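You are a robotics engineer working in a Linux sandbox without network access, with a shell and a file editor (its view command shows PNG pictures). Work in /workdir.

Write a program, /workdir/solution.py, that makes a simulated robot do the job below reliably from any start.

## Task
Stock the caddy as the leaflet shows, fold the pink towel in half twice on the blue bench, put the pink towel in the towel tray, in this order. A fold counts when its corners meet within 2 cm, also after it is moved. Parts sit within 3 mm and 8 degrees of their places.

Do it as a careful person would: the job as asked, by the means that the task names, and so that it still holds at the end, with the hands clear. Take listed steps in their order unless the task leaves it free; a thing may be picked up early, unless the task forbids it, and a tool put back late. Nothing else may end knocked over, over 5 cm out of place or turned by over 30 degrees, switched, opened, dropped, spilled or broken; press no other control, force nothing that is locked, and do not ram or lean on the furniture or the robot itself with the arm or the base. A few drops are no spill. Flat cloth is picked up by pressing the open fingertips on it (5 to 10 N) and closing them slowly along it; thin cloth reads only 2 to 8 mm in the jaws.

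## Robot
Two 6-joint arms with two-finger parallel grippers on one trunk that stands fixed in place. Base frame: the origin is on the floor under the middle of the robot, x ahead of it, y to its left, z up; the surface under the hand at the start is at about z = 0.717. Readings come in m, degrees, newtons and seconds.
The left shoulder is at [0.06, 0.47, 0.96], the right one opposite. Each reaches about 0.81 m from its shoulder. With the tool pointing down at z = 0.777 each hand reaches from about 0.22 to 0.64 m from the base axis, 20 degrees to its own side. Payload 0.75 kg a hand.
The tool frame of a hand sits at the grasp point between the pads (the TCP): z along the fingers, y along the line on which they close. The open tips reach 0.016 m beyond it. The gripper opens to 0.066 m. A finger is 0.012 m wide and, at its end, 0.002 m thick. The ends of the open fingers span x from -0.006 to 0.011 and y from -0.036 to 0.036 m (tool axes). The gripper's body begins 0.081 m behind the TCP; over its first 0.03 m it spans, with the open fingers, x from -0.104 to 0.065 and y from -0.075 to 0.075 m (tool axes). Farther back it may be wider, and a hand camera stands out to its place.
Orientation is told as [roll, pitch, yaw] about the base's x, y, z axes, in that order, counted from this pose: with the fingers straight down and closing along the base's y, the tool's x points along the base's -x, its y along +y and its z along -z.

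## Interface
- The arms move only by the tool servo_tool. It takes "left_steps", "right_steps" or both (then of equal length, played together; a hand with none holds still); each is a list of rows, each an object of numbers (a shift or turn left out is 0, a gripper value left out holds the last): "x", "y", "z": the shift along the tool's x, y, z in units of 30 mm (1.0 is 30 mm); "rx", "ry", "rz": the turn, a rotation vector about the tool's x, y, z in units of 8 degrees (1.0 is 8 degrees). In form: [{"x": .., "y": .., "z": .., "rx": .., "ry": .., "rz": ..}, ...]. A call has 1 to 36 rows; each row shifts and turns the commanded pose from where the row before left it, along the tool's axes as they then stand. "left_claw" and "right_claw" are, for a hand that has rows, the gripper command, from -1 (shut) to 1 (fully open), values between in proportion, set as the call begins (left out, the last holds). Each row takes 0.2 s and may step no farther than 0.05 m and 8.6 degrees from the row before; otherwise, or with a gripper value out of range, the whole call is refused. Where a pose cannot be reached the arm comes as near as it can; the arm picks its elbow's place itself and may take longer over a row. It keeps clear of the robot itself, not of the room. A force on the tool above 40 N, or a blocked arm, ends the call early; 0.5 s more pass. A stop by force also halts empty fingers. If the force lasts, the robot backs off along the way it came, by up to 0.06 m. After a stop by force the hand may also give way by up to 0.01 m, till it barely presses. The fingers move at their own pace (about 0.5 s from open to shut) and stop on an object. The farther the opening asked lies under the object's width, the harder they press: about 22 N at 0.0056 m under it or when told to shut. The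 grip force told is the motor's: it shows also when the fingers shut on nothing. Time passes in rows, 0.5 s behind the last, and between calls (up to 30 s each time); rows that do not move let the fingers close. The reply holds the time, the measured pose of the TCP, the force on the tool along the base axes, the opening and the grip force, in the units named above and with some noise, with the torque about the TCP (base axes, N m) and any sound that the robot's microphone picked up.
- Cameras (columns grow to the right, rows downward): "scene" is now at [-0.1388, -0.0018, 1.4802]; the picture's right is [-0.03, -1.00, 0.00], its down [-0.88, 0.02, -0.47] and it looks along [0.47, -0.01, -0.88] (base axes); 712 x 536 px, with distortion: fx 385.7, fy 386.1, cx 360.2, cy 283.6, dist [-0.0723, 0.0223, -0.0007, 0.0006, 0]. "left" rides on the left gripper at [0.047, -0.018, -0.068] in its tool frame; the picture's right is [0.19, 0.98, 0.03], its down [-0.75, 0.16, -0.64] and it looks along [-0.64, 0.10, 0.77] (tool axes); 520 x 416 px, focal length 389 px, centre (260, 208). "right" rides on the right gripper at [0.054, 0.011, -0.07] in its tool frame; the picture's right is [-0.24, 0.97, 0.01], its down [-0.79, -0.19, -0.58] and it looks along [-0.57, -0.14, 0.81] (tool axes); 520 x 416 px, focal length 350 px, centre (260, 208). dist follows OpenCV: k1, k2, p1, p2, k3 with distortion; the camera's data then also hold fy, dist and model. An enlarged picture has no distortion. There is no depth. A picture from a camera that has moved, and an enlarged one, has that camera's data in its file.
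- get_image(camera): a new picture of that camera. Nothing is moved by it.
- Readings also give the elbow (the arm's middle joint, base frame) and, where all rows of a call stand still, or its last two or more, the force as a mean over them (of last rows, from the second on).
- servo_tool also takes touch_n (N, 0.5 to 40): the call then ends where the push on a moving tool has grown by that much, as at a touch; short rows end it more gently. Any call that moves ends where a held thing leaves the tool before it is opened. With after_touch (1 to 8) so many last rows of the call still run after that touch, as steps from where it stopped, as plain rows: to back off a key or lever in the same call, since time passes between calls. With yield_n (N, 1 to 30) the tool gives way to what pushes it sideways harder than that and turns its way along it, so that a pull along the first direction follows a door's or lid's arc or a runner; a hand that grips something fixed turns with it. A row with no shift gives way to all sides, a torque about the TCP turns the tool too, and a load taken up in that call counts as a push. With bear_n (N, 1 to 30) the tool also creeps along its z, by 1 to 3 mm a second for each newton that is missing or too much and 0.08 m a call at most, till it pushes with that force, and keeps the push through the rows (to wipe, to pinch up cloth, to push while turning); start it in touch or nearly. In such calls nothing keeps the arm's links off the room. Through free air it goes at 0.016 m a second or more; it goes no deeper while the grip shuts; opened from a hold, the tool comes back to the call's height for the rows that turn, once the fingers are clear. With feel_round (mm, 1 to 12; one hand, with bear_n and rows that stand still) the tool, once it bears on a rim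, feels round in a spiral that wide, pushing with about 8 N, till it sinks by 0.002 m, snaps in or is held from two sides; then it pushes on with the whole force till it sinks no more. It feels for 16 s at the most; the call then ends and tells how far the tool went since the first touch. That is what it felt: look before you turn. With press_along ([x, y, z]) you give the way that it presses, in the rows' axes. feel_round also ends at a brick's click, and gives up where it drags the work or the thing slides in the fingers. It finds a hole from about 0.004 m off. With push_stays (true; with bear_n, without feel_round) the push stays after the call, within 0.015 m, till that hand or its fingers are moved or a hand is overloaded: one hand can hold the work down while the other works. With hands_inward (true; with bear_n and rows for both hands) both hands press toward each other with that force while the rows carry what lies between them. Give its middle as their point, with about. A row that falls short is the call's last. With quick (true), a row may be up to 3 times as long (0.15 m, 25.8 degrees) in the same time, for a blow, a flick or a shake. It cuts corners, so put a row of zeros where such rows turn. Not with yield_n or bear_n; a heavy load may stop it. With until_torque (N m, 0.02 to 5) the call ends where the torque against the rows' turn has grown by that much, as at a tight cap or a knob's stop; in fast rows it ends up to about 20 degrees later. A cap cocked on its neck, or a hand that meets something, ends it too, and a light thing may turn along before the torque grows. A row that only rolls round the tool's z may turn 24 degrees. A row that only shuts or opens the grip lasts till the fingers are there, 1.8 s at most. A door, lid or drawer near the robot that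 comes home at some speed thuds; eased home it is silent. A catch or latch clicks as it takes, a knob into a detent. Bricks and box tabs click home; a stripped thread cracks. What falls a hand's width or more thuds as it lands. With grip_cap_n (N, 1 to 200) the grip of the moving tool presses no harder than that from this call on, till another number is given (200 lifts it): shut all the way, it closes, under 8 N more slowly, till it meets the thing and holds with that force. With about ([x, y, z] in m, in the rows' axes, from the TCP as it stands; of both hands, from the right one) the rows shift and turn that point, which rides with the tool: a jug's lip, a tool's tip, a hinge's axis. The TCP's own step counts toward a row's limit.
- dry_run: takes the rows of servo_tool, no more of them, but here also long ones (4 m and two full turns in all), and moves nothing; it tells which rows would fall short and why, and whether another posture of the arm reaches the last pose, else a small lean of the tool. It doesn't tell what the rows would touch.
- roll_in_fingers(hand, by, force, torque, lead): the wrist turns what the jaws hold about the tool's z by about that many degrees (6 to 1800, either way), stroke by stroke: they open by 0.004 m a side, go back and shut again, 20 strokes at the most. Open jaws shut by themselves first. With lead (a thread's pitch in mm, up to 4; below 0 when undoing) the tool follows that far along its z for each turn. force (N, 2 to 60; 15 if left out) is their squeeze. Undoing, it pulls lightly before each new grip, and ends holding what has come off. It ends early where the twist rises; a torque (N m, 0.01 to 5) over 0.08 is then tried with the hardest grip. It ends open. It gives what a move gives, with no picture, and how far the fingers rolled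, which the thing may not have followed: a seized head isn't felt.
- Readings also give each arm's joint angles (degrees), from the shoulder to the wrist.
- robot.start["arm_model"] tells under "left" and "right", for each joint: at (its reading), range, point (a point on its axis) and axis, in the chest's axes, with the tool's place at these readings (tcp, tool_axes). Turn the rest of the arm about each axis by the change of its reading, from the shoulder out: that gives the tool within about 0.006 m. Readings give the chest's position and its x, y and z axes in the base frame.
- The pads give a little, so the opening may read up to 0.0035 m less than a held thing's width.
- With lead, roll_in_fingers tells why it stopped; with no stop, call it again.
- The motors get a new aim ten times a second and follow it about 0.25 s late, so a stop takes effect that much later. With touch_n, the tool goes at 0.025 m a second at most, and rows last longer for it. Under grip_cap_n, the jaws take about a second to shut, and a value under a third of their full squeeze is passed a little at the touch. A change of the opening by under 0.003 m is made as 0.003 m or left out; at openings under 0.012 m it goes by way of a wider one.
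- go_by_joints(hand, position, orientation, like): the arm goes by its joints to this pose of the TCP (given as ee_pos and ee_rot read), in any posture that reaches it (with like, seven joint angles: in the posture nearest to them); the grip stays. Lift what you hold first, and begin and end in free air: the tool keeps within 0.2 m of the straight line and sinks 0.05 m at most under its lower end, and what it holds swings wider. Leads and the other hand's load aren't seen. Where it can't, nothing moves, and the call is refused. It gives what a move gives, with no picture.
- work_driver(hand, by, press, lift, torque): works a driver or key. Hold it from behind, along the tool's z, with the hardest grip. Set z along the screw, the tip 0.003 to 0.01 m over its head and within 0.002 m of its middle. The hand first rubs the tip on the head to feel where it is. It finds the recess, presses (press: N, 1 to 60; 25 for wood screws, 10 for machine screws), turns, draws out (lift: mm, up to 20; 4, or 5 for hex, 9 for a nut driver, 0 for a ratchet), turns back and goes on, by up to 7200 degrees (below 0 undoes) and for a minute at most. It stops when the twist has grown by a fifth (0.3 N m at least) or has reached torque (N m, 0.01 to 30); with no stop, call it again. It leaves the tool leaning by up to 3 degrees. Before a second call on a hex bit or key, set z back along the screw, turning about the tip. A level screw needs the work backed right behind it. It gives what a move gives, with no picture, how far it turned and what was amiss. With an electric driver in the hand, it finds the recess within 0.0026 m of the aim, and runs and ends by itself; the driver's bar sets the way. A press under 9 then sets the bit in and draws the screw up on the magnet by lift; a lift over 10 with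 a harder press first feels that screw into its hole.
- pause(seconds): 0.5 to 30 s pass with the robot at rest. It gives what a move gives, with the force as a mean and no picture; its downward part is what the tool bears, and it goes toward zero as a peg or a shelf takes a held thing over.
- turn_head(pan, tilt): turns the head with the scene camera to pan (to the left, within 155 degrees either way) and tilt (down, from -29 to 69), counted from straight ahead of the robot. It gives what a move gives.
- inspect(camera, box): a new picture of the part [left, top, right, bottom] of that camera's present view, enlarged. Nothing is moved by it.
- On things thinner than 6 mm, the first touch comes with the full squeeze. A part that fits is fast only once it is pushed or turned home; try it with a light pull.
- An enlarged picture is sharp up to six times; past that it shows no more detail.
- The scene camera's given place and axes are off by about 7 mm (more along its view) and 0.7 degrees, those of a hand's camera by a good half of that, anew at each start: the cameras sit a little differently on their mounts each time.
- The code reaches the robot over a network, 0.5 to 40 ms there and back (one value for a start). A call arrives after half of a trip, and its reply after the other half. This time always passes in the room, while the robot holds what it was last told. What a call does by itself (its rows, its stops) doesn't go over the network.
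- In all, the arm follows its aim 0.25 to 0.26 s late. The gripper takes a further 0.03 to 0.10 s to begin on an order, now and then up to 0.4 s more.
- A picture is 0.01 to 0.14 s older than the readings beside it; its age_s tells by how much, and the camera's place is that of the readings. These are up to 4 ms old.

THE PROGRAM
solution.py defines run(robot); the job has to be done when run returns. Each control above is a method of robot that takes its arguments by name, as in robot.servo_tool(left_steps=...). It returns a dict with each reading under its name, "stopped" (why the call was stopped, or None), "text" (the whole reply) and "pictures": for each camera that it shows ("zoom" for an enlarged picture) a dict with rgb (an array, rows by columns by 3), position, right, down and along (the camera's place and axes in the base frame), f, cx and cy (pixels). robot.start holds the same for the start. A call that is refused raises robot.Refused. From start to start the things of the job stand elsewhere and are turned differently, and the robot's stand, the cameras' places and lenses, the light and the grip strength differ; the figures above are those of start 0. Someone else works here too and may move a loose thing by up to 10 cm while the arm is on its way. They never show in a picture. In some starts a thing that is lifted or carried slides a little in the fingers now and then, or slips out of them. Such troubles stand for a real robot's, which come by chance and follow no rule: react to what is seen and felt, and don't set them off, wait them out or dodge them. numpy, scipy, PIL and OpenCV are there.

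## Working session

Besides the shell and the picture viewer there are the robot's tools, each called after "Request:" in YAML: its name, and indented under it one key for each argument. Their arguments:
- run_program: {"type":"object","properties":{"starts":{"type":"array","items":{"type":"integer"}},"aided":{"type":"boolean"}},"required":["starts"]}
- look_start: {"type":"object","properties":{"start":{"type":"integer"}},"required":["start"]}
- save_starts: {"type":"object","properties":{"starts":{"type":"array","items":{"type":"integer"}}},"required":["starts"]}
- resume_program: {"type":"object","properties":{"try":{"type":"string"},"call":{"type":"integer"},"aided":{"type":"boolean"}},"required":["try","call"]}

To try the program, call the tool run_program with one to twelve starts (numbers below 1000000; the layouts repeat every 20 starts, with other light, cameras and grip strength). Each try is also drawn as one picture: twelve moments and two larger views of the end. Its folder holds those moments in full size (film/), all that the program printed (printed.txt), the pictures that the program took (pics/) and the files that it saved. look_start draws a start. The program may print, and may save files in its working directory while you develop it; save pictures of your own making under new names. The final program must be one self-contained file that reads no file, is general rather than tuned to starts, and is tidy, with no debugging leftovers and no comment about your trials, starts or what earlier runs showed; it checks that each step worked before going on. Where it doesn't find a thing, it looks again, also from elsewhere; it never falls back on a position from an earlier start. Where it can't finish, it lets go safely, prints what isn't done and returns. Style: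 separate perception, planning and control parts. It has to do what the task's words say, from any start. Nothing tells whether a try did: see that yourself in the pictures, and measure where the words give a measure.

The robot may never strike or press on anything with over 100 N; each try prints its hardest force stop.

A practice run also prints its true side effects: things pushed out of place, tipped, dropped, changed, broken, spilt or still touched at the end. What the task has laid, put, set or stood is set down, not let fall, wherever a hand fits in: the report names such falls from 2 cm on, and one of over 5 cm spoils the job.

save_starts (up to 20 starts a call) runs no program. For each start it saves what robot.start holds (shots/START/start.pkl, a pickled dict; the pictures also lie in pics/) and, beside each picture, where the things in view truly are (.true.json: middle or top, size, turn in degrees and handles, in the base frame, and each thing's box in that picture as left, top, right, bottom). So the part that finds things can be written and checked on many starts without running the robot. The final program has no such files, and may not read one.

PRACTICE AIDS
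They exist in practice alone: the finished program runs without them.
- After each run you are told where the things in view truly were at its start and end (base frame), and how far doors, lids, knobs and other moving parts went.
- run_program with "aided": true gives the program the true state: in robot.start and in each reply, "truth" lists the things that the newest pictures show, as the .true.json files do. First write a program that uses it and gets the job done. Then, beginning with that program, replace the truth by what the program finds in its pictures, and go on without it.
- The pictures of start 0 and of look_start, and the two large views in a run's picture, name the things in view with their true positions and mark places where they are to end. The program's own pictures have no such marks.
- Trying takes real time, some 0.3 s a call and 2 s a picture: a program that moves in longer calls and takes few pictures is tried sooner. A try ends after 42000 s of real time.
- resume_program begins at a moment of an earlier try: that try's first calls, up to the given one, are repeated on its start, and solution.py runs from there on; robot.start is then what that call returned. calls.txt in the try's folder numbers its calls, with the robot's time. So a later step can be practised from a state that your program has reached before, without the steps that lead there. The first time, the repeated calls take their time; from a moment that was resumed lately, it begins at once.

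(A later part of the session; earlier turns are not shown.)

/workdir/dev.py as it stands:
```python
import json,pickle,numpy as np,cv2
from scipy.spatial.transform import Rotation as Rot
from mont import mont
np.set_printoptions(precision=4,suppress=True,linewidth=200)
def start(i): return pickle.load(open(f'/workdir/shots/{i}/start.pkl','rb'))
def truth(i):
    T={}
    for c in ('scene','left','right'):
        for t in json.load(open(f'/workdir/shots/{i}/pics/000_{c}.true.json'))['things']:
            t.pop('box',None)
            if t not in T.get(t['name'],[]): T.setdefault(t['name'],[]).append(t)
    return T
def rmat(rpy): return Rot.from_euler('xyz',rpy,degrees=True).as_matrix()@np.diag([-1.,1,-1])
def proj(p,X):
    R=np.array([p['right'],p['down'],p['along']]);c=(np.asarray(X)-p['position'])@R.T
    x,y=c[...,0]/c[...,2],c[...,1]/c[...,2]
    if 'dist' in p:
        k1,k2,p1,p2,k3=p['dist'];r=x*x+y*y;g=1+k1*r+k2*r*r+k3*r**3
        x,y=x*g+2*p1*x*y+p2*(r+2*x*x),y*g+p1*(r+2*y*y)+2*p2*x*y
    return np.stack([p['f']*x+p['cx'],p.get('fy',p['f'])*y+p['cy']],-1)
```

Request:
run_program:
  starts: [1,2,4,5,6,7,13,18]
  aided: true

```text
start 1: the program ran to its end; ended at 264 s after 210 calls; force stops 0; side effects: none; picture: runs/012_start1/film.png
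truly, at the start (base frame, m): mouthwash beaker middle [0.411, 0.231, 0.757], turned -82.0 degrees; polish tub middle [0.383, 0.372, 0.742], turned -34.0 degrees; brushing timer middle [0.416, 0.326, 0.756], turned 135.0 degrees; microbrush tube middle [0.313, 0.392, 0.753], turned -116.0 degrees; mixing pot middle [0.254, 0.403, 0.739], turned 116.0 degrees; mixing pot middle [0.288, 0.23, 0.739], turned -44.0 degrees; varnish bottle middle [0.352, 0.331, 0.751], turned -75.0 degrees; varnish bottle middle [0.301, 0.285, 0.751], turned -130.0 degrees; floss dispenser middle [0.236, 0.308, 0.744], turned 64.0 degrees; pink towel middle [0.471, -0.013, 0.716], its own corners [[0.296, 0.123, 0.717], [0.335, -0.177, 0.718], [0.637, -0.144, 0.717], [0.598, 0.157, 0.717]], 100% lying open; blue bench top [0.595, -0.001, 0.714], turned -82.0 degrees; towel tray top [0.499, -0.364, 0.718], turned -90.0 degrees; hygiene caddy middle [0.522, 0.328, 0.733], turned -82.0 degrees; hygiene set-up board middle [0.405, 0.311, 0.717], turned -82.0 degrees; caddy leaflet middle [0.744, 0.081, 0.844], turned -83.0 degrees; towel tray middle [0.499, -0.364, 0.724], turned -90.0 degrees
truly, at the end (base frame, m): mouthwash beaker middle [0.535, 0.408, 0.766], turned -55.0 degrees; polish tub middle [0.548, 0.345, 0.75], turned 48.0 degrees; brushing timer middle [0.556, 0.292, 0.764], turned 118.0 degrees; microbrush tube middle [0.563, 0.244, 0.761], turned -124.0 degrees; mixing pot middle [0.254, 0.403, 0.739], turned 116.0 degrees; mixing pot middle [0.288, 0.23, 0.739], turned -44.0 degrees; varnish bottle middle [0.482, 0.364, 0.759], turned -45.0 degrees; varnish bottle middle [0.487, 0.324, 0.759], turned -171.0 degrees; floss dispenser middle [0.236, 0.308, 0.744], turned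 64.0 degrees; pink towel middle [0.471, -0.013, 0.716], its own corners [[0.296, 0.123, 0.717], [0.335, -0.177, 0.718], [0.637, -0.144, 0.717], [0.598, 0.157, 0.717]], 100% lying open; blue bench top [0.595, -0.001, 0.714], turned -82.0 degrees; towel tray top [0.499, -0.364, 0.718], turned -90.0 degrees; hygiene set-up board middle [0.405, 0.311, 0.717], turned -82.0 degrees; hygiene caddy middle [0.522, 0.328, 0.733], turned -82.0 degrees; towel tray middle [0.499, -0.364, 0.724], turned -90.0 degrees
Traceback (most recent call last):
  File "solution.py", line 1464, in run
    _run(spy)
    ~~~~^^^^^
  File "solution.py", line 1436, in run
    Stocking(rig.left).run()
    ~~~~~~~~~~~~~~~~~~~~~~^^
  File "solution.py", line 1316, in run
    self.transfer(*plan_step(self.body, self.caddy, holes, self.loose, self.seated())[1:])
    ~~~~~~~~~~~~~^^^^^^^^^^^^^^^^^^^^^^^^^^^^^^^^^^^^^^^^^^^^^^^^^^^^^^^^^^^^^^^^^^^^^^^^^
  File "solution.py", line 1329, in transfer
    raise Failure("a part was not found")
<run_path>.Failure: a part was not found

start 2: the program ran to its end; ended at 321 s after 262 calls; force stops 0; side effects: none; picture: runs/012_start2/film.png
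truly, at the start (base frame, m): mouthwash beaker middle [0.462, 0.171, 0.756], turned -81.0 degrees; polish tub middle [0.42, 0.311, 0.741], turned -125.0 degrees; brushing timer middle [0.359, 0.335, 0.755], turned -26.0 degrees; microbrush tube middle [0.331, 0.201, 0.752], turned 96.0 degrees; mixing pot middle [0.278, 0.26, 0.738], turned 50.0 degrees; mixing pot middle [0.325, 0.126, 0.738], turned -14.0 degrees; varnish bottle middle [0.403, 0.24, 0.75], turned 178.0 degrees; varnish bottle middle [0.442, 0.253, 0.75], turned -169.0 degrees; floss dispenser middle [0.273, 0.335, 0.743], turned 2.0 degrees; pink towel middle [0.527, -0.074, 0.714], its own corners [[0.349, 0.058, 0.714], [0.394, -0.241, 0.715], [0.694, -0.202, 0.714], [0.65, 0.097, 0.714]], 100% lying open; blue bench top [0.651, -0.059, 0.712], turned -81.0 degrees; towel tray top [0.549, -0.36, 0.716], turned -98.0 degrees; hygiene set-up board middle [0.455, 0.249, 0.716], turned -81.0 degrees; hygiene caddy middle [0.573, 0.267, 0.732], turned -81.0 degrees
truly, at the end (base frame, m): mouthwash beaker middle [0.585, 0.348, 0.764], turned -58.0 degrees; polish tub middle [0.598, 0.285, 0.749], turned -120.0 degrees; brushing timer middle [0.609, 0.232, 0.763], turned -35.0 degrees; microbrush tube middle [0.616, 0.186, 0.76], turned 113.0 degrees; mixing pot middle [0.554, 0.174, 0.746], turned 13.0 degrees; mixing pot middle [0.547, 0.221, 0.746], turned 100.0 degrees; varnish bottle middle [0.538, 0.262, 0.758], turned 140.0 degrees; varnish bottle middle [0.532, 0.303, 0.758], turned -168.0 degrees; floss dispenser middle [0.522, 0.346, 0.751], turned -81.0 degrees; pink towel middle [0.527, -0.074, 0.714], its own corners [[0.349, 0.058, 0.714], [0.394, -0.241, 0.715], [0.694, -0.202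, 0.714], [0.65, 0.097, 0.714]], 100% lying open; blue bench top [0.651, -0.059, 0.712], turned -81.0 degrees; towel tray top [0.549, -0.36, 0.716], turned -98.0 degrees; hygiene caddy middle [0.573, 0.267, 0.732], turned -81.0 degrees; hygiene set-up board middle [0.455, 0.249, 0.716], turned -81.0 degrees; towel tray middle [0.549, -0.36, 0.722], turned -98.0 degrees; caddy leaflet middle [0.854, -0.1, 0.852], turned -79.0 degrees

start 4: the program ran to its end; ended at 342 s after 278 calls; force stops 0; side effects: none; picture: runs/012_start4/film.png
truly, at the start (base frame, m): mouthwash beaker middle [0.44, 0.184, 0.765], turned -96.0 degrees; polish tub middle [0.46, 0.372, 0.75], turned 46.0 degrees; brushing timer middle [0.395, 0.36, 0.764], turned 150.0 degrees; microbrush tube middle [0.34, 0.351, 0.761], turned 172.0 degrees; mixing pot middle [0.355, 0.394, 0.747], turned -106.0 degrees; mixing pot middle [0.326, 0.201, 0.747], turned -118.0 degrees; varnish bottle middle [0.388, 0.286, 0.759], turned -133.0 degrees; varnish bottle middle [0.374, 0.191, 0.759], turned -96.0 degrees; floss dispenser middle [0.452, 0.304, 0.752], turned 127.0 degrees; pink towel middle [0.442, -0.06, 0.724], its own corners [[0.303, 0.113, 0.724], [0.272, -0.188, 0.725], [0.573, -0.225, 0.724], [0.605, 0.075, 0.724]], 100% lying open; blue bench top [0.566, -0.077, 0.721], turned -96.0 degrees; hygiene set-up board middle [0.454, 0.271, 0.725], turned -96.0 degrees; hygiene caddy middle [0.559, 0.261, 0.741], turned -96.0 degrees; caddy leaflet middle [0.74, -0.134, 0.849], turned -103.0 degrees; towel tray middle [0.444, -0.396, 0.731], turned -92.0 degrees
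truly, at the end (base frame, m): mouthwash beaker middle [0.591, 0.336, 0.773], turned -70.0 degrees; polish tub middle [0.587, 0.272, 0.758], turned -9.0 degrees; brushing timer middle [0.584, 0.218, 0.772], turned 112.0 degrees; microbrush tube middle [0.579, 0.171, 0.769], turned 164.0 degrees; mixing pot middle [0.355, 0.394, 0.747], turned -106.0 degrees; mixing pot middle [0.326, 0.201, 0.747], turned -118.0 degrees; varnish bottle middle [0.395, 0.329, 0.741], turned 177.0 degrees; varnish bottle middle [0.525, 0.265, 0.767], turned -79.0 degrees; floss dispenser middle [0.53, 0.349, 0.76], turned 84.0 degrees; pink towel middle [0.442, -0.06, 0.724], its own corners [[0.303, 0.113, 0.724], [0.272, -0.188, 0.725], [0.573, -0.225, 0.724], [0.605, 0.075, 0.724]], 100% lying open; blue bench top [0.566, -0.077, 0.721], turned -96.0 degrees; towel tray top [0.444, -0.396, 0.725], turned -92.0 degrees; hygiene set-up board middle [0.454, 0.271, 0.725], turned -96.0 degrees; hygiene caddy middle [0.559, 0.261, 0.741], turned -96.0 degrees; towel tray middle [0.444, -0.396, 0.731], turned -92.0 degrees
Traceback (most recent call last):
  File "solution.py", line 1464, in run
    _run(spy)
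    ~~~~^^^^^
  File "solution.py", line 1436, in run
    Stocking(rig.left).run()
    ~~~~~~~~~~~~~~~~~~~~~~^^
  File "solution.py", line 1316, in run
    self.transfer(*plan_step(self.body, self.caddy, holes, self.loose, self.seated())[1:])
    ~~~~~~~~~~~~~^^^^^^^^^^^^^^^^^^^^^^^^^^^^^^^^^^^^^^^^^^^^^^^^^^^^^^^^^^^^^^^^^^^^^^^^^
  File "solution.py", line 1329, in transfer
    raise Failure("a part was not found")
<run_path>.Failure: a part was not found

start 5: the program ran to its end; ended at 212 s after 190 calls; force stops 0; side effects: none; picture: runs/012_start5/film.png
truly, at the start (base frame, m): mouthwash beaker middle [0.453, 0.24, 0.76], turned -85.0 degrees; polish tub middle [0.418, 0.412, 0.745], turned -119.0 degrees; brushing timer middle [0.437, 0.32, 0.759], turned 80.0 degrees; microbrush tube middle [0.391, 0.357, 0.756], turned -25.0 degrees; mixing pot middle [0.288, 0.381, 0.742], turned -98.0 degrees; mixing pot middle [0.297, 0.254, 0.742], turned -36.0 degrees; varnish bottle middle [0.339, 0.348, 0.754], turned -135.0 degrees; varnish bottle middle [0.38, 0.234, 0.754], turned -85.0 degrees; floss dispenser middle [0.309, 0.32, 0.747], turned 110.0 degrees; pink towel middle [0.499, -0.012, 0.717], its own corners [[0.331, 0.134, 0.717], [0.353, -0.168, 0.718], [0.656, -0.152, 0.717], [0.635, 0.15, 0.717]], 100% lying open; blue bench top [0.623, -0.007, 0.714], turned -85.0 degrees; towel tray top [0.6, -0.324, 0.718], turned -119.0 degrees; hygiene set-up board middle [0.452, 0.316, 0.719], turned -85.0 degrees; hygiene caddy middle [0.566, 0.325, 0.735], turned -85.0 degrees
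truly, at the end (base frame, m): mouthwash beaker middle [0.585, 0.408, 0.769], turned -63.0 degrees; polish tub middle [0.598, 0.343, 0.761], turned -153.0 degrees; brushing timer middle [0.437, 0.32, 0.759], turned 80.0 degrees; microbrush tube middle [0.391, 0.357, 0.756], turned -25.0 degrees; mixing pot middle [0.288, 0.381, 0.742], turned -98.0 degrees; mixing pot middle [0.297, 0.254, 0.742], turned -36.0 degrees; varnish bottle middle [0.339, 0.348, 0.754], turned -135.0 degrees; varnish bottle middle [0.38, 0.234, 0.754], turned -86.0 degrees; floss dispenser middle [0.309, 0.32, 0.747], turned 110.0 degrees; pink towel middle [0.499, -0.012, 0.717], its own corners [[0.331, 0.134, 0.717], [0.353, -0.168, 0.718], [0.656, -0.152, 0.717], [0.635, 0.15, 0.717]], 100% lying open; blue bench top [0.623, -0.007, 0.714], turned -85.0 degrees; towel tray top [0.6, -0.324, 0.718], turned -119.0 degrees; hygiene set-up board middle [0.452, 0.316, 0.719], turned -86.0 degrees; hygiene caddy middle [0.566, 0.325, 0.735], turned -86.0 degrees
Traceback (most recent call last):
  File "solution.py", line 1464, in run
    _run(spy)
    ~~~~^^^^^
  File "solution.py", line 1436, in run
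    Stocking(rig.left).run()
    ~~~~~~~~~~~~~~~~~~~~~~^^
  File "solution.py", line 1316, in run
    self.transfer(*plan_step(self.body, self.caddy, holes, self.loose, self.seated())[1:])
    ~~~~~~~~~~~~~^^^^^^^^^^^^^^^^^^^^^^^^^^^^^^^^^^^^^^^^^^^^^^^^^^^^^^^^^^^^^^^^^^^^^^^^^
  File "solution.py", line 1329, in transfer
    raise Failure("a part was not found")
<run_path>.Failure: a part was not found

start 6: the program ran to its end; ended at 317 s after 261 calls; force stops 0; side effects: none; picture: runs/012_start6/film.png
truly, at the start (base frame, m): mouthwash beaker middle [0.455, 0.164, 0.762], turned -81.0 degrees; polish tub middle [0.43, 0.322, 0.747], turned 38.0 degrees; brushing timer middle [0.468, 0.26, 0.761], turned -66.0 degrees; microbrush tube middle [0.325, 0.316, 0.758], turned -142.0 degrees; mixing pot middle [0.271, 0.274, 0.744], turned 16.0 degrees; mixing pot middle [0.348, 0.254, 0.744], turned 83.0 degrees; varnish bottle middle [0.29, 0.2, 0.756], turned 160.0 degrees; varnish bottle middle [0.385, 0.153, 0.756], turned -81.0 degrees; floss dispenser middle [0.287, 0.234, 0.749], turned 3.0 degrees; pink towel middle [0.517, -0.073, 0.721], its own corners [[0.34, 0.06, 0.721], [0.383, -0.239, 0.722], [0.684, -0.202, 0.721], [0.642, 0.097, 0.721]], 100% lying open; blue bench top [0.641, -0.06, 0.718], turned -81.0 degrees; hygiene set-up board middle [0.447, 0.25, 0.722], turned -81.0 degrees; hygiene caddy middle [0.558, 0.267, 0.738], turned -81.0 degrees; towel tray middle [0.501, -0.406, 0.728], turned -85.0 degrees
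truly, at the end (base frame, m): mouthwash beaker middle [0.571, 0.347, 0.77], turned -51.0 degrees; polish tub middle [0.583, 0.284, 0.755], turned 39.0 degrees; brushing timer middle [0.593, 0.232, 0.769], turned -82.0 degrees; microbrush tube middle [0.6, 0.185, 0.766], turned -140.0 degrees; mixing pot middle [0.531, 0.221, 0.752], turned 121.0 degrees; mixing pot middle [0.539, 0.175, 0.752], turned 41.0 degrees; varnish bottle middle [0.518, 0.302, 0.764], turned 150.0 degrees; varnish bottle middle [0.524, 0.262, 0.764], turned -58.0 degrees; floss dispenser middle [0.508, 0.345, 0.757], turned 99.0 degrees; pink towel middle [0.517, -0.073, 0.721], its own corners [[0.34, 0.06, 0.721], [0.383, -0.239, 0.722], [0.684, -0.202, 0.721], [0.642, 0.097, 0.721]], 100% lying open; blue bench top [0.641, -0.06, 0.718], turned -81.0 degrees; towel tray top [0.501, -0.406, 0.722], turned -85.0 degrees; hygiene caddy middle [0.558, 0.266, 0.738], turned -81.0 degrees; hygiene set-up board middle [0.448, 0.25, 0.722], turned -81.0 degrees; towel tray middle [0.501, -0.406, 0.728], turned -85.0 degrees; gum curette middle [0.723, 0.333, 0.531], turned -81.0 degrees

start 7: the program ran to its end; ended at 343 s after 275 calls; force stops 0; side effects: hc pot0 was dropped, not set down; picture: runs/012_start7/film.png
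truly, at the start (base frame, m): mouthwash beaker middle [0.442, 0.254, 0.77], turned -86.0 degrees; polish tub middle [0.337, 0.395, 0.754], turned -143.0 degrees; brushing timer middle [0.446, 0.329, 0.768], turned 151.0 degrees; microbrush tube middle [0.442, 0.458, 0.765], turned 55.0 degrees; mixing pot middle [0.274, 0.42, 0.751], turned 132.0 degrees; mixing pot middle [0.291, 0.243, 0.751], turned 178.0 degrees; varnish bottle middle [0.342, 0.342, 0.763], turned -178.0 degrees; varnish bottle middle [0.372, 0.249, 0.763], turned -86.0 degrees; floss dispenser middle [0.409, 0.392, 0.756], turned -143.0 degrees; pink towel middle [0.484, 0.011, 0.727], its own corners [[0.319, 0.158, 0.727], [0.337, -0.144, 0.728], [0.64, -0.132, 0.727], [0.622, 0.17, 0.727]], 100% lying open; blue bench top [0.608, 0.014, 0.724], turned -86.0 degrees; towel tray top [0.557, -0.295, 0.728], turned -66.0 degrees; hygiene set-up board middle [0.442, 0.339, 0.728], turned -86.0 degrees; hygiene caddy middle [0.552, 0.346, 0.745], turned -86.0 degrees; towel tray middle [0.557, -0.295, 0.734], turned -66.0 degrees
truly, at the end (base frame, m): mouthwash beaker middle [0.573, 0.428, 0.778], turned -62.0 degrees; polish tub middle [0.579, 0.362, 0.762], turned -99.0 degrees; brushing timer middle [0.586, 0.306, 0.777], turned 134.0 degrees; microbrush tube middle [0.589, 0.258, 0.774], turned 34.0 degrees; mixing pot middle [0.34, 0.37, 0.749], turned 86.0 degrees; mixing pot middle [0.521, 0.301, 0.759], turned -79.0 degrees; varnish bottle middle [0.517, 0.345, 0.772], turned 131.0 degrees; varnish bottle middle [0.514, 0.386, 0.772], turned 29.0 degrees; floss dispenser middle [0.507, 0.431, 0.764], turned -86.0 degrees; pink towel middle [0.484, 0.011, 0.727], its own corners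 [[0.319, 0.158, 0.727], [0.337, -0.144, 0.728], [0.64, -0.132, 0.727], [0.622, 0.17, 0.727]], 100% lying open; blue bench top [0.608, 0.014, 0.724], turned -86.0 degrees; towel tray top [0.557, -0.295, 0.728], turned -66.0 degrees; hygiene set-up board middle [0.442, 0.339, 0.728], turned -86.0 degrees; hygiene caddy middle [0.553, 0.346, 0.745], turned -86.0 degrees; towel tray middle [0.557, -0.295, 0.734], turned -66.0 degrees
Traceback (most recent call last):
  File "solution.py", line 1464, in run
    _run(spy)
    ~~~~^^^^^
  File "solution.py", line 1436, in run
    Stocking(rig.left).run()
    ~~~~~~~~~~~~~~~~~~~~~~^^
  File "solution.py", line 1316, in run
    self.transfer(*plan_step(self.body, self.caddy, holes, self.loose, self.seated())[1:])
    ~~~~~~~~~~~~~^^^^^^^^^^^^^^^^^^^^^^^^^^^^^^^^^^^^^^^^^^^^^^^^^^^^^^^^^^^^^^^^^^^^^^^^^
  File "solution.py", line 1329, in transfer
    raise Failure("a part was not found")
<run_path>.Failure: a part was not found

start 13: the program ran to its end; ended at 320 s after 249 calls; force stops 0; side effects: none; picture: runs/012_start13/film.png
truly, at the start (base frame, m): mouthwash beaker middle [0.448, 0.167, 0.77], turned -85.0 degrees; polish tub middle [0.419, 0.34, 0.754], turned 130.0 degrees; brushing timer middle [0.338, 0.342, 0.769], turned -54.0 degrees; microbrush tube middle [0.355, 0.301, 0.766], turned -30.0 degrees; mixing pot middle [0.294, 0.335, 0.751], turned -23.0 degrees; mixing pot middle [0.306, 0.175, 0.751], turned -157.0 degrees; varnish bottle middle [0.356, 0.257, 0.764], turned -39.0 degrees; varnish bottle middle [0.425, 0.247, 0.764], turned -85.0 degrees; floss dispenser middle [0.317, 0.215, 0.756], turned 147.0 degrees; pink towel middle [0.496, -0.073, 0.726], its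 own corners [[0.327, 0.07, 0.726], [0.352, -0.231, 0.728], [0.655, -0.212, 0.726], [0.63, 0.09, 0.726]], 100% lying open; blue bench top [0.62, -0.067, 0.723], turned -85.0 degrees; towel tray top [0.487, -0.42, 0.727], turned -86.0 degrees; hygiene set-up board middle [0.445, 0.253, 0.728], turned -85.0 degrees; hygiene caddy middle [0.553, 0.263, 0.745], turned -85.0 degrees; towel tray middle [0.487, -0.42, 0.734], turned -86.0 degrees
truly, at the end (base frame, m): mouthwash beaker middle [0.571, 0.348, 0.779], turned -61.0 degrees; polish tub middle [0.58, 0.281, 0.763], turned 129.0 degrees; brushing timer middle [0.587, 0.224, 0.778], turned -65.0 degrees; microbrush tube middle [0.591, 0.174, 0.774], turned 10.0 degrees; mixing pot middle [0.526, 0.167, 0.76], turned -76.0 degrees; mixing pot middle [0.522, 0.216, 0.76], turned -52.0 degrees; varnish bottle middle [0.516, 0.261, 0.772], turned -78.0 degrees; varnish bottle middle [0.512, 0.303, 0.772], turned -113.0 degrees; floss dispenser middle [0.519, 0.351, 0.767], turned -85.0 degrees; pink towel middle [0.496, -0.073, 0.726], its own corners [[0.327, 0.07, 0.726], [0.352, -0.231, 0.728], [0.655, -0.212, 0.726], [0.63, 0.09, 0.726]], 100% lying open; blue bench top [0.62, -0.067, 0.723], turned -85.0 degrees; towel tray top [0.487, -0.42, 0.727], turned -86.0 degrees; hygiene caddy middle [0.553, 0.263, 0.745], turned -85.0 degrees; hygiene set-up board middle [0.445, 0.253, 0.728], turned -85.0 degrees; towel tray middle [0.487, -0.42, 0.734], turned -86.0 degrees; caddy leaflet middle [0.755, -0.114, 0.859], turned -87.0 degrees

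start 18: the program ran to its end; ended at 340 s after 277 calls; force stops 0; side effects: none; picture: runs/012_start18/film.png
truly, at the start (base frame, m): mouthwash beaker middle [0.498, 0.259, 0.757], turned -96.0 degrees; polish tub middle [0.508, 0.4, 0.743], turned 95.0 degrees; brushing timer middle [0.521, 0.332, 0.756], turned 154.0 degrees; microbrush tube middle [0.403, 0.347, 0.754], turned 105.0 degrees; mixing pot middle [0.38, 0.434, 0.74], turned 142.0 degrees; mixing pot middle [0.34, 0.307, 0.74], turned 101.0 degrees; varnish bottle middle [0.456, 0.41, 0.752], turned 54.0 degrees; varnish bottle middle [0.423, 0.268, 0.752], turned -96.0 degrees; floss dispenser middle [0.345, 0.367, 0.745], turned 125.0 degrees; pink towel middle [0.496, 0.004, 0.718], its own corners [[0.359, 0.179, 0.718], [0.323, -0.122, 0.719], [0.624, -0.163, 0.718], [0.66, 0.137, 0.718]], 100% lying open; blue bench top [0.619, -0.014, 0.715], turned -96.0 degrees; hygiene set-up board middle [0.511, 0.335, 0.719], turned -96.0 degrees; hygiene caddy middle [0.628, 0.322, 0.735], turned -96.0 degrees; towel tray middle [0.465, -0.328, 0.726], turned -84.0 degrees
truly, at the end (base frame, m): mouthwash beaker middle [0.66, 0.393, 0.765], turned -78.0 degrees; polish tub middle [0.656, 0.332, 0.751], turned 100.0 degrees; brushing timer middle [0.652, 0.28, 0.764], turned 122.0 degrees; microbrush tube middle [0.647, 0.237, 0.761], turned 103.0 degrees; mixing pot middle [0.588, 0.242, 0.748], turned 125.0 degrees; mixing pot middle [0.496, 0.288, 0.738], turned -139.0 degrees; varnish bottle middle [0.596, 0.326, 0.759], turned -31.0 degrees; varnish bottle middle [0.6, 0.364, 0.759], turned 1.0 degrees; floss dispenser middle [0.602, 0.406, 0.753], turned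 84.0 degrees; pink towel middle [0.496, 0.004, 0.718], its own corners [[0.359, 0.179, 0.718], [0.323, -0.122, 0.719], [0.624, -0.163, 0.718], [0.66, 0.137, 0.718]], 100% lying open; blue bench top [0.619, -0.014, 0.715], turned -96.0 degrees; towel tray top [0.465, -0.328, 0.72], turned -84.0 degrees; hygiene set-up board middle [0.511, 0.335, 0.719], turned -96.0 degrees; hygiene caddy middle [0.629, 0.322, 0.735], turned -96.0 degrees; towel tray middle [0.465, -0.328, 0.726], turned -84.0 degrees
Traceback (most recent call last):
  File "solution.py", line 1464, in run
    _run(spy)
    ~~~~^^^^^
  File "solution.py", line 1436, in run
    Stocking(rig.left).run()
    ~~~~~~~~~~~~~~~~~~~~~~^^
  File "solution.py", line 1316, in run
    self.transfer(*plan_step(self.body, self.caddy, holes, self.loose, self.seated())[1:])
    ~~~~~~~~~~~~~^^^^^^^^^^^^^^^^^^^^^^^^^^^^^^^^^^^^^^^^^^^^^^^^^^^^^^^^^^^^^^^^^^^^^^^^^
  File "solution.py", line 1329, in transfer
    raise Failure("a part was not found")
<run_path>.Failure: a part was not found
```

```bash
cd /workdir; for d in runs/012*; do echo "== $d $(grep -c seated $d/out.txt) seated, $(grep -c entering $d/out.txt) presses"; grep -E 'FAIL|!!|Trace|wall' $d/out.txt | cut -c1-130; done
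```

```text
== runs/012_start1 7 seated, 6 presses
[174 216s] FAIL a part was not found
[185 231s] FAIL a part was not found
[196 245s] FAIL a part was not found
[207 260s] FAIL a part was not found
[210 264s] Traceback (most recent call last): //   File "solution.py", line 1464, in run //     _run(spy) //     ~~~~^^^^^ //   Fi
[210 264s] wall 311.3 cpu 21.58
== runs/012_start13 9 seated, 9 presses
[249 320s] wall 390.6 cpu 20.7
== runs/012_start18 9 seated, 10 presses
[215 267s] !! stopped in row 12 (left hand): the held thing left the tool; the commanded pose is now the measured one {}
[216 267s] FAIL the mixing pot is not in the hand
[252 311s] FAIL a part was not found
[263 324s] FAIL a part was not found
[274 337s] FAIL a part was not found
[277 340s] Traceback (most recent call last): //   File "solution.py", line 1464, in run //     _run(spy) //     ~~~~^^^^^ //   Fi
[277 340s] wall 405.3 cpu 20.6
== runs/012_start2 9 seated, 10 presses
[176 213s] FAIL a part was not found
[262 321s] wall 385.7 cpu 19.84
== runs/012_start4 7 seated, 16 presses
[38 62s] !! None {'left hand out of reach, approached as far as the arm can': 'row 3 (row 3: joint 2 at its end (1 is at the shoul
[48 73s] !! None {'left hand out of reach, approached as far as the arm can': 'row 3 (row 3: joint 2 at its end (1 is at the shoul
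[50 76s] !! None {'left hand out of reach, approached as far as the arm can': 'row 1 (row 1: joint 2 at its end (1 is at the shoul
[79 106s] !! stopped in row 4 (left hand): the held thing left the tool; the commanded pose is now the measured one {}
[80 106s] FAIL the mouthwash beaker is not in the hand
[206 256s] !! stopped in row 3 (left hand): the held thing left the tool; the commanded pose is now the measured one {}
[207 256s] FAIL the varnish bottle is not in the hand
[228 282s] !! stopped in row 7 (left hand): the held thing left the tool; the commanded pose is now the measured one {}
[228 282s] FAIL the varnish bottle is not in the hand
[264 325s] FAIL a part was not found
[275 338s] FAIL a part was not found
[278 342s] Traceback (most recent call last): //   File "solution.py", line 1464, in run //     _run(spy) //     ~~~~^^^^^ //   Fi
[278 342s] wall 411.7 cpu 23.79
== runs/012_start5 2 seated, 40 presses
[38 62s] !! None {'left hand out of reach, approached as far as the arm can': 'row 2 (row 2: joint 2 at its end (1 is at the shoul
[40 65s] !! None {'left hand out of reach, approached as far as the arm can': 'row 8 (row 8: joint 2 at its end (1 is at the shoul
[41 66s] !! None {'left hand out of reach, approached as far as the arm can': 'row 4 (row 4: joint 2 at its end (1 is at the shoul
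[42 67s] !! None {'left hand out of reach, approached as far as the arm can': 'row 1 (row 1: joint 2 at its end (1 is at the shoul
[43 68s] !! None {'left hand out of reach, approached as far as the arm can': 'row 1 (row 1: joint 2 at its end (1 is at the shoul
[47 70s] !! None {'left hand out of reach, approached as far as the arm can': 'row 3 (row 3: joint 2 at its end (1 is at the shoul
[48 72s] !! None {'left hand out of reach, approached as far as the arm can': 'row 4 (row 4: joint 2 at its end (1 is at the shoul
[49 73s] !! None {'left hand out of reach, approached as far as the arm can': 'row 1 (row 1: joint 2 at its end (1 is at the shoul
[50 74s] !! None {'left hand out of reach, approached as far as the arm can': 'row 2 (row 2: joint 2 at its end (1 is at the shoul
[54 76s] !! None {'left hand out of reach, approached as far as the arm can': 'row 1 (row 1: joint 2 at its end (1 is at the shoul
[55 77s] !! None {'left hand out of reach, approached as far as the arm can': 'row 3 (row 3: joint 2 at its end (1 is at the shoul
[56 78s] !! None {'left hand out of reach, approached as far as the arm can': 'row 3 (row 3: joint 2 at its end (1 is at the shoul
[57 79s] !! None {'left hand out of reach, approached as far as the arm can': 'row 1 (row 1: joint 2 at its end (1 is at the shoul
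[61 81s] !! None {'left hand out of reach, approached as far as the arm can': 'row 1 (row 1: joint 2 at its end (1 is at the shoul
[62 82s] !! None {'left hand out of reach, approached as far as the arm can': 'row 3 (row 3: joint 2 at its end (1 is at the shoul
[63 83s] !! None {'left hand out of reach, approached as far as the arm can': 'row 2 (row 2: joint 2 at its end (1 is at the shoul
[64 84s] !! None {'left hand out of reach, approached as far as the arm can': 'row 1 (row 1: joint 2 at its end (1 is at the shoul
[69 89s] !! None {'left hand out of reach, approached as far as the arm can': 'row 1 (row 1: joint 2 at its end (1 is at the shoul
[70 90s] !! None {'left hand out of reach, approached as far as the arm can': 'row 1 (row 1: joint 2 at its end (1 is at the shoul
[71 90s] !! None {'left hand out of reach, approached as far as the arm can': 'row 1 (row 1: joint 2 at its end (1 is at the shoul
[75 93s] !! None {'left hand out of reach, approached as far as the arm can': 'row 1 (row 1: joint 2 at its end (1 is at the shoul
[76 93s] !! None {'left hand out of reach, approached as far as the arm can': 'row 1 (row 1: joint 2 at its end (1 is at the shoul
[77 94s] !! None {'left hand out of reach, approached as far as the arm can': 'row 1 (row 1: joint 2 at its end (1 is at the shoul
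[78 95s] !! None {'left hand out of reach, approached as far as the arm can': 'row 1 (row 1: joint 2 at its end (1 is at the shoul
[82 98s] !! None {'left hand out of reach, approached as far as the arm can': 'row 3 (row 3: joint 2 at its end (1 is at the shoul
[83 99s] !! None {'left hand out of reach, approached as far as the arm can': 'row 3 (row 3: joint 2 at its end (1 is at the shoul
[84 100s] !! None {'left hand out of reach, approached as far as the arm can': 'row 2 (row 2: joint 2 at its end (1 is at the shou
[85 101s] !! None {'left hand out of reach, approached as far as the arm can': 'row 2 (row 2: joint 2 at its end (1 is at the shou
[89 103s] !! None {'left hand out of reach, approached as far as the arm can': 'row 3 (row 3: joint 2 at its end (1 is at the shou
[90 104s] !! None {'left hand out of reach, approached as far as the arm can': 'row 2 (row 2: joint 2 at its end (1 is at the shou
[91 105s] !! None {'left hand out of reach, approached as far as the arm can': 'row 1 (row 1: joint 2 at its end (1 is at the shou
[92 106s] !! None {'left hand out of reach, approached as far as the arm can': 'row 1 (row 1: joint 2 at its end (1 is at the shou
[96 108s] !! None {'left hand out of reach, approached as far as the arm can': 'row 2 (row 2: joint 2 at its end (1 is at the shou
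[97 109s] !! None {'left hand out of reach, approached as far as the arm can': 'row 2 (row 2: joint 2 at its end (1 is at the shou
[98 110s] !! None {'left hand out of reach, approached as far as the arm can': 'row 2 (row 2: joint 2 at its end (1 is at the shou
[99 111s] !! None {'left hand out of reach, approached as far as the arm can': 'row 2 (row 2: joint 2 at its end (1 is at the shou
[103 113s] !! None {'left hand out of reach, approached as far as the arm can': 'row 2 (row 2: joint 2 at its end (1 is at the sho
[104 114s] !! None {'left hand out of reach, approached as far as the arm can': 'row 2 (row 2: joint 2 at its end (1 is at the sho
[105 115s] !! None {'left hand out of reach, approached as far as the arm can': 'row 2 (row 2: joint 2 at its end (1 is at the sho
[106 116s] !! None {'left hand out of reach, approached as far as the arm can': 'row 2 (row 2: joint 2 at its end (1 is at the sho
[110 118s] !! None {'left hand out of reach, approached as far as the arm can': 'row 2 (row 2: joint 2 at its end (1 is at the sho
[111 119s] !! None {'left hand out of reach, approached as far as the arm can': 'row 2 (row 2: joint 2 at its end (1 is at the sho
[112 120s] !! None {'left hand out of reach, approached as far as the arm can': 'row 2 (row 2: joint 2 at its end (1 is at the sho
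[113 121s] !! None {'left hand out of reach, approached as far as the arm can': 'row 1 (row 1: joint 2 at its end (1 is at the sho
[117 123s] !! None {'left hand out of reach, approached as far as the arm can': 'row 1 (row 1: joint 2 at its end (1 is at the sho
[118 124s] !! None {'left hand out of reach, approached as far as the arm can': 'row 2 (row 2: joint 2 at its end (1 is at the sho
[119 125s] !! None {'left hand out of reach, approached as far as the arm can': 'row 2 (row 2: joint 2 at its end (1 is at the sho
[120 126s] !! None {'left hand out of reach, approached as far as the arm can': 'row 2 (row 2: joint 2 at its end (1 is at the sho
[124 128s] !! None {'left hand out of reach, approached as far as the arm can': 'row 1 (row 1: joint 2 at its end (1 is at the sho
[125 129s] !! None {'left hand out of reach, approached as far as the arm can': 'row 2 (row 2: joint 2 at its end (1 is at the sho
[126 130s] !! None {'left hand out of reach, approached as far as the arm can': 'row 1 (row 1: joint 2 at its end (1 is at the sho
[127 131s] !! None {'left hand out of reach, approached as far as the arm can': 'row 1 (row 1: joint 2 at its end (1 is at the sho
[129 132s] FAIL the polish tub does not go into its hole
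[165 178s] FAIL a part was not found
[176 192s] FAIL a part was not found
[187 207s] FAIL a part was not found
[190 212s] Traceback (most recent call last): //   File "solution.py", line 1464, in run //     _run(spy) //     ~~~~^^^^^ //   Fi
[190 212s] wall 271.5 cpu 26
== runs/012_start6 9 seated, 13 presses
[261 317s] wall 390.1 cpu 20.42
== runs/012_start7 9 seated, 8 presses
[238 300s] !! stopped in row 7 (left hand): the held thing left the tool; the commanded pose is now the measured one {}
[239 300s] FAIL the mixing pot is not in the hand
[250 314s] FAIL a part was not found
[261 327s] FAIL a part was not found
[272 340s] FAIL a part was not found
[275 343s] Traceback (most recent call last): //   File "solution.py", line 1464, in run //     _run(spy) //     ~~~~^^^^^ //   Fi
[275 343s] wall 411.9 cpu 20.62
```

```bash
cd /workdir && ls && wc -l src/* && cat build.sh devhook.py ex2.py lib.py
```

```text
__pycache__
an1.py
an2.py
an3.py
an4.py
build.sh
dev.py
devhook.py
ex1.py
ex2.py
ex3.py
exbase.py
lib.py
mont.py
pics
plot.py
ringdev.py
runs
shots
solution.py
src
start0
tmp
   13 src/00_head.py
   87 src/05_models.py
  163 src/10_geometry.py
  103 src/20_view.py
  226 src/22_calib.py
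  326 src/24_parts.py
  119 src/30_plan.py
  166 src/40_control.py
  229 src/50_task.py
 1432 total
#!/bin/bash
# usage: build.sh [extra experiment file]
cd /workdir; cat src/*.py $1 devhook.py > solution.py; python3 -m py_compile solution.py

# ---- development hooks (not part of the final program)
import pickle, time, traceback
np.set_printoptions(precision=4, suppress=True, linewidth=220, formatter={"float": lambda x: "%.3f" % x if abs(x) < 1 and _FINE[0] else "%.1f" % x})
_FINE = [False]
_OUT = []
_SPY = []
def note(*a):
    s = _SPY[0] if _SPY else None
    _OUT.append((f"[{len(s.calls)} {s.t:.0f}s] " if s else "") + " ".join("%.4g" % x if isinstance(x, (float, np.floating)) else str(x) for x in a).replace("\n", " "))
class Spy:
    def __init__(self, robot):
        self.r = robot; self.start = robot.start; self.Refused = robot.Refused; self.calls = []; self.t = 0; self.truth = robot.start.get("truth")
    def __getattr__(self, name):
        def call(**k):
            r = getattr(self.r, name)(**k)
            self.calls.append((name, k, r)); self.t = r.get("t", self.t); self.truth = r.get("truth") or self.truth
            if r.get("stopped") or "out of reach" in r["text"] or "sound" in r["text"]:
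                note("!!", r.get("stopped"), {a: r[a] for a in r if "reach" in a or "sound" in a})
            return r
        return call
def true(name):
    return [t for t in (_SPY[0].truth or []) if t["name"] == name] if _SPY else []
_run = run
def run(robot):
    spy = Spy(robot); _SPY[:] = [spy]; del _OUT[:]; t0 = time.time(); c0 = time.process_time()
    try:
        _run(spy)
    except Exception:
        note(traceback.format_exc().replace("\n", " // ")); print(traceback.format_exc()[-600:])
    note("wall", time.time() - t0, "cpu", time.process_time() - c0)
    open("out.txt", "w").write("\n".join(_OUT) + "\n")
    pickle.dump(dict(start=robot.start, calls=spy.calls, keep=KEEP), open("log.pkl", "wb"))
KEEP = {}
def run(robot):
    rig=Rig(robot)
    rig.right.move(parking_pose(rig.right.body))
    Stocking(rig.left).run()
import glob
def note(*a): print(*a)
def true(n): return []
KEEP={}
for _f in sorted(glob.glob('/workdir/src/*.py')): exec(compile(open(_f).read(),_f,'exec'))
from dev import start,truth,rmat,mont,pickle,json
class FakeRobot:
    def __init__(s,st): s.start=st
def bgr(v): return np.clip(v.rgb,0,255).astype(np.uint8)[:,:,::-1].copy()
def load(d,balance=True):
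    """rig, list of views (with .call, .truth, .side) of a logged run"""
    L=pickle.load(open(d+'/log.pkl','rb'));rig=Rig(FakeRobot(L['start']));K=L['keep'];V=[]
    for a in(rig.left,rig.right):
        if a.side in K: a.body.errors=K[a.side]
        if balance and a.side+'_balance' in K: a.balance=K[a.side+'_balance']
    for i,(name,k,r) in enumerate(L['calls']):
        if 'left_ee_pos' in r: rig.state=r
        if name in('get_image','inspect') and k['camera']!='scene':
            v=getattr(rig,k['camera']).view_of(list(r['pictures'].values())[0]);v.call=i+1;v.truth=r.get('truth');v.side=k['camera'];V.append(v)
    return rig,V,(Caddy(*K['caddy']) if 'caddy' in K else None),L
def truth_map(caddy,tr):
    """transform from true base frame to the arm's calibrated frame, by the caddy"""
    t=[t for t in tr if t['name']=='hygiene caddy'][0]
    yaw=bearing(caddy.frame[:3,0]);ty=yaw+wrap(np.radians(t['turn'] if 'turn' in t else t['yaw'])-yaw,np.pi/2)
    F=pose([t['centre'][0],t['centre'][1],t['centre'][2]+t['size'][2]/2],turn(UP*ty))
    return caddy.frame@inverse(F)
def replay(L,side='left'):
    """(call number, call, reply, commanded joints, read joints) for each servo call"""
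    rig=Rig(FakeRobot(L['start']));arm=getattr(rig,side);C=arm.reading();out=[]
    for i,(name,k,r) in enumerate(L['calls']):
        if name!='servo_tool' or side+'_steps' not in k: continue
        for w in k[side+'_steps']: C=C@twist(np.r_[np.array([w[a] for a in 'xyz'])*.03,np.radians([w['r'+a]*8 for a in 'xyz'])])
        rig.state=r;q=arm.joints();out.append((i+1,k,r,arm.body.chain.solve(C,q),q))
        if r['stopped'] or 'out of reach' in r['text']: C=arm.reading()
    return out
def show_fit(part,v,others=(),size=400,span=.001,margin=.25):
    px=v.project(part.hull());c=(px.max(0)+px.min(0))/2;w=(px.max(0)-px.min(0)).max()*(1+margin);k=size/w
    A=np.array([[k,0,size/2-k*c[0]],[0,k,size/2-k*c[1]]]);im=cv2.warpAffine(bgr(v),A,(size,size),flags=cv2.INTER_CUBIC)
    f=lambda p:tuple(np.round(A@[*p,1]).astype(int).tolist())
    for p in v.project(apply(part.frame,expected_edges(part,v)[0])): cv2.circle(im,f(p),1,(255,255,0),-1)
    for p in trace_part(part,v,others,span)[1]: cv2.circle(im,f(p),1,(255,0,255),-1)
    return im
```

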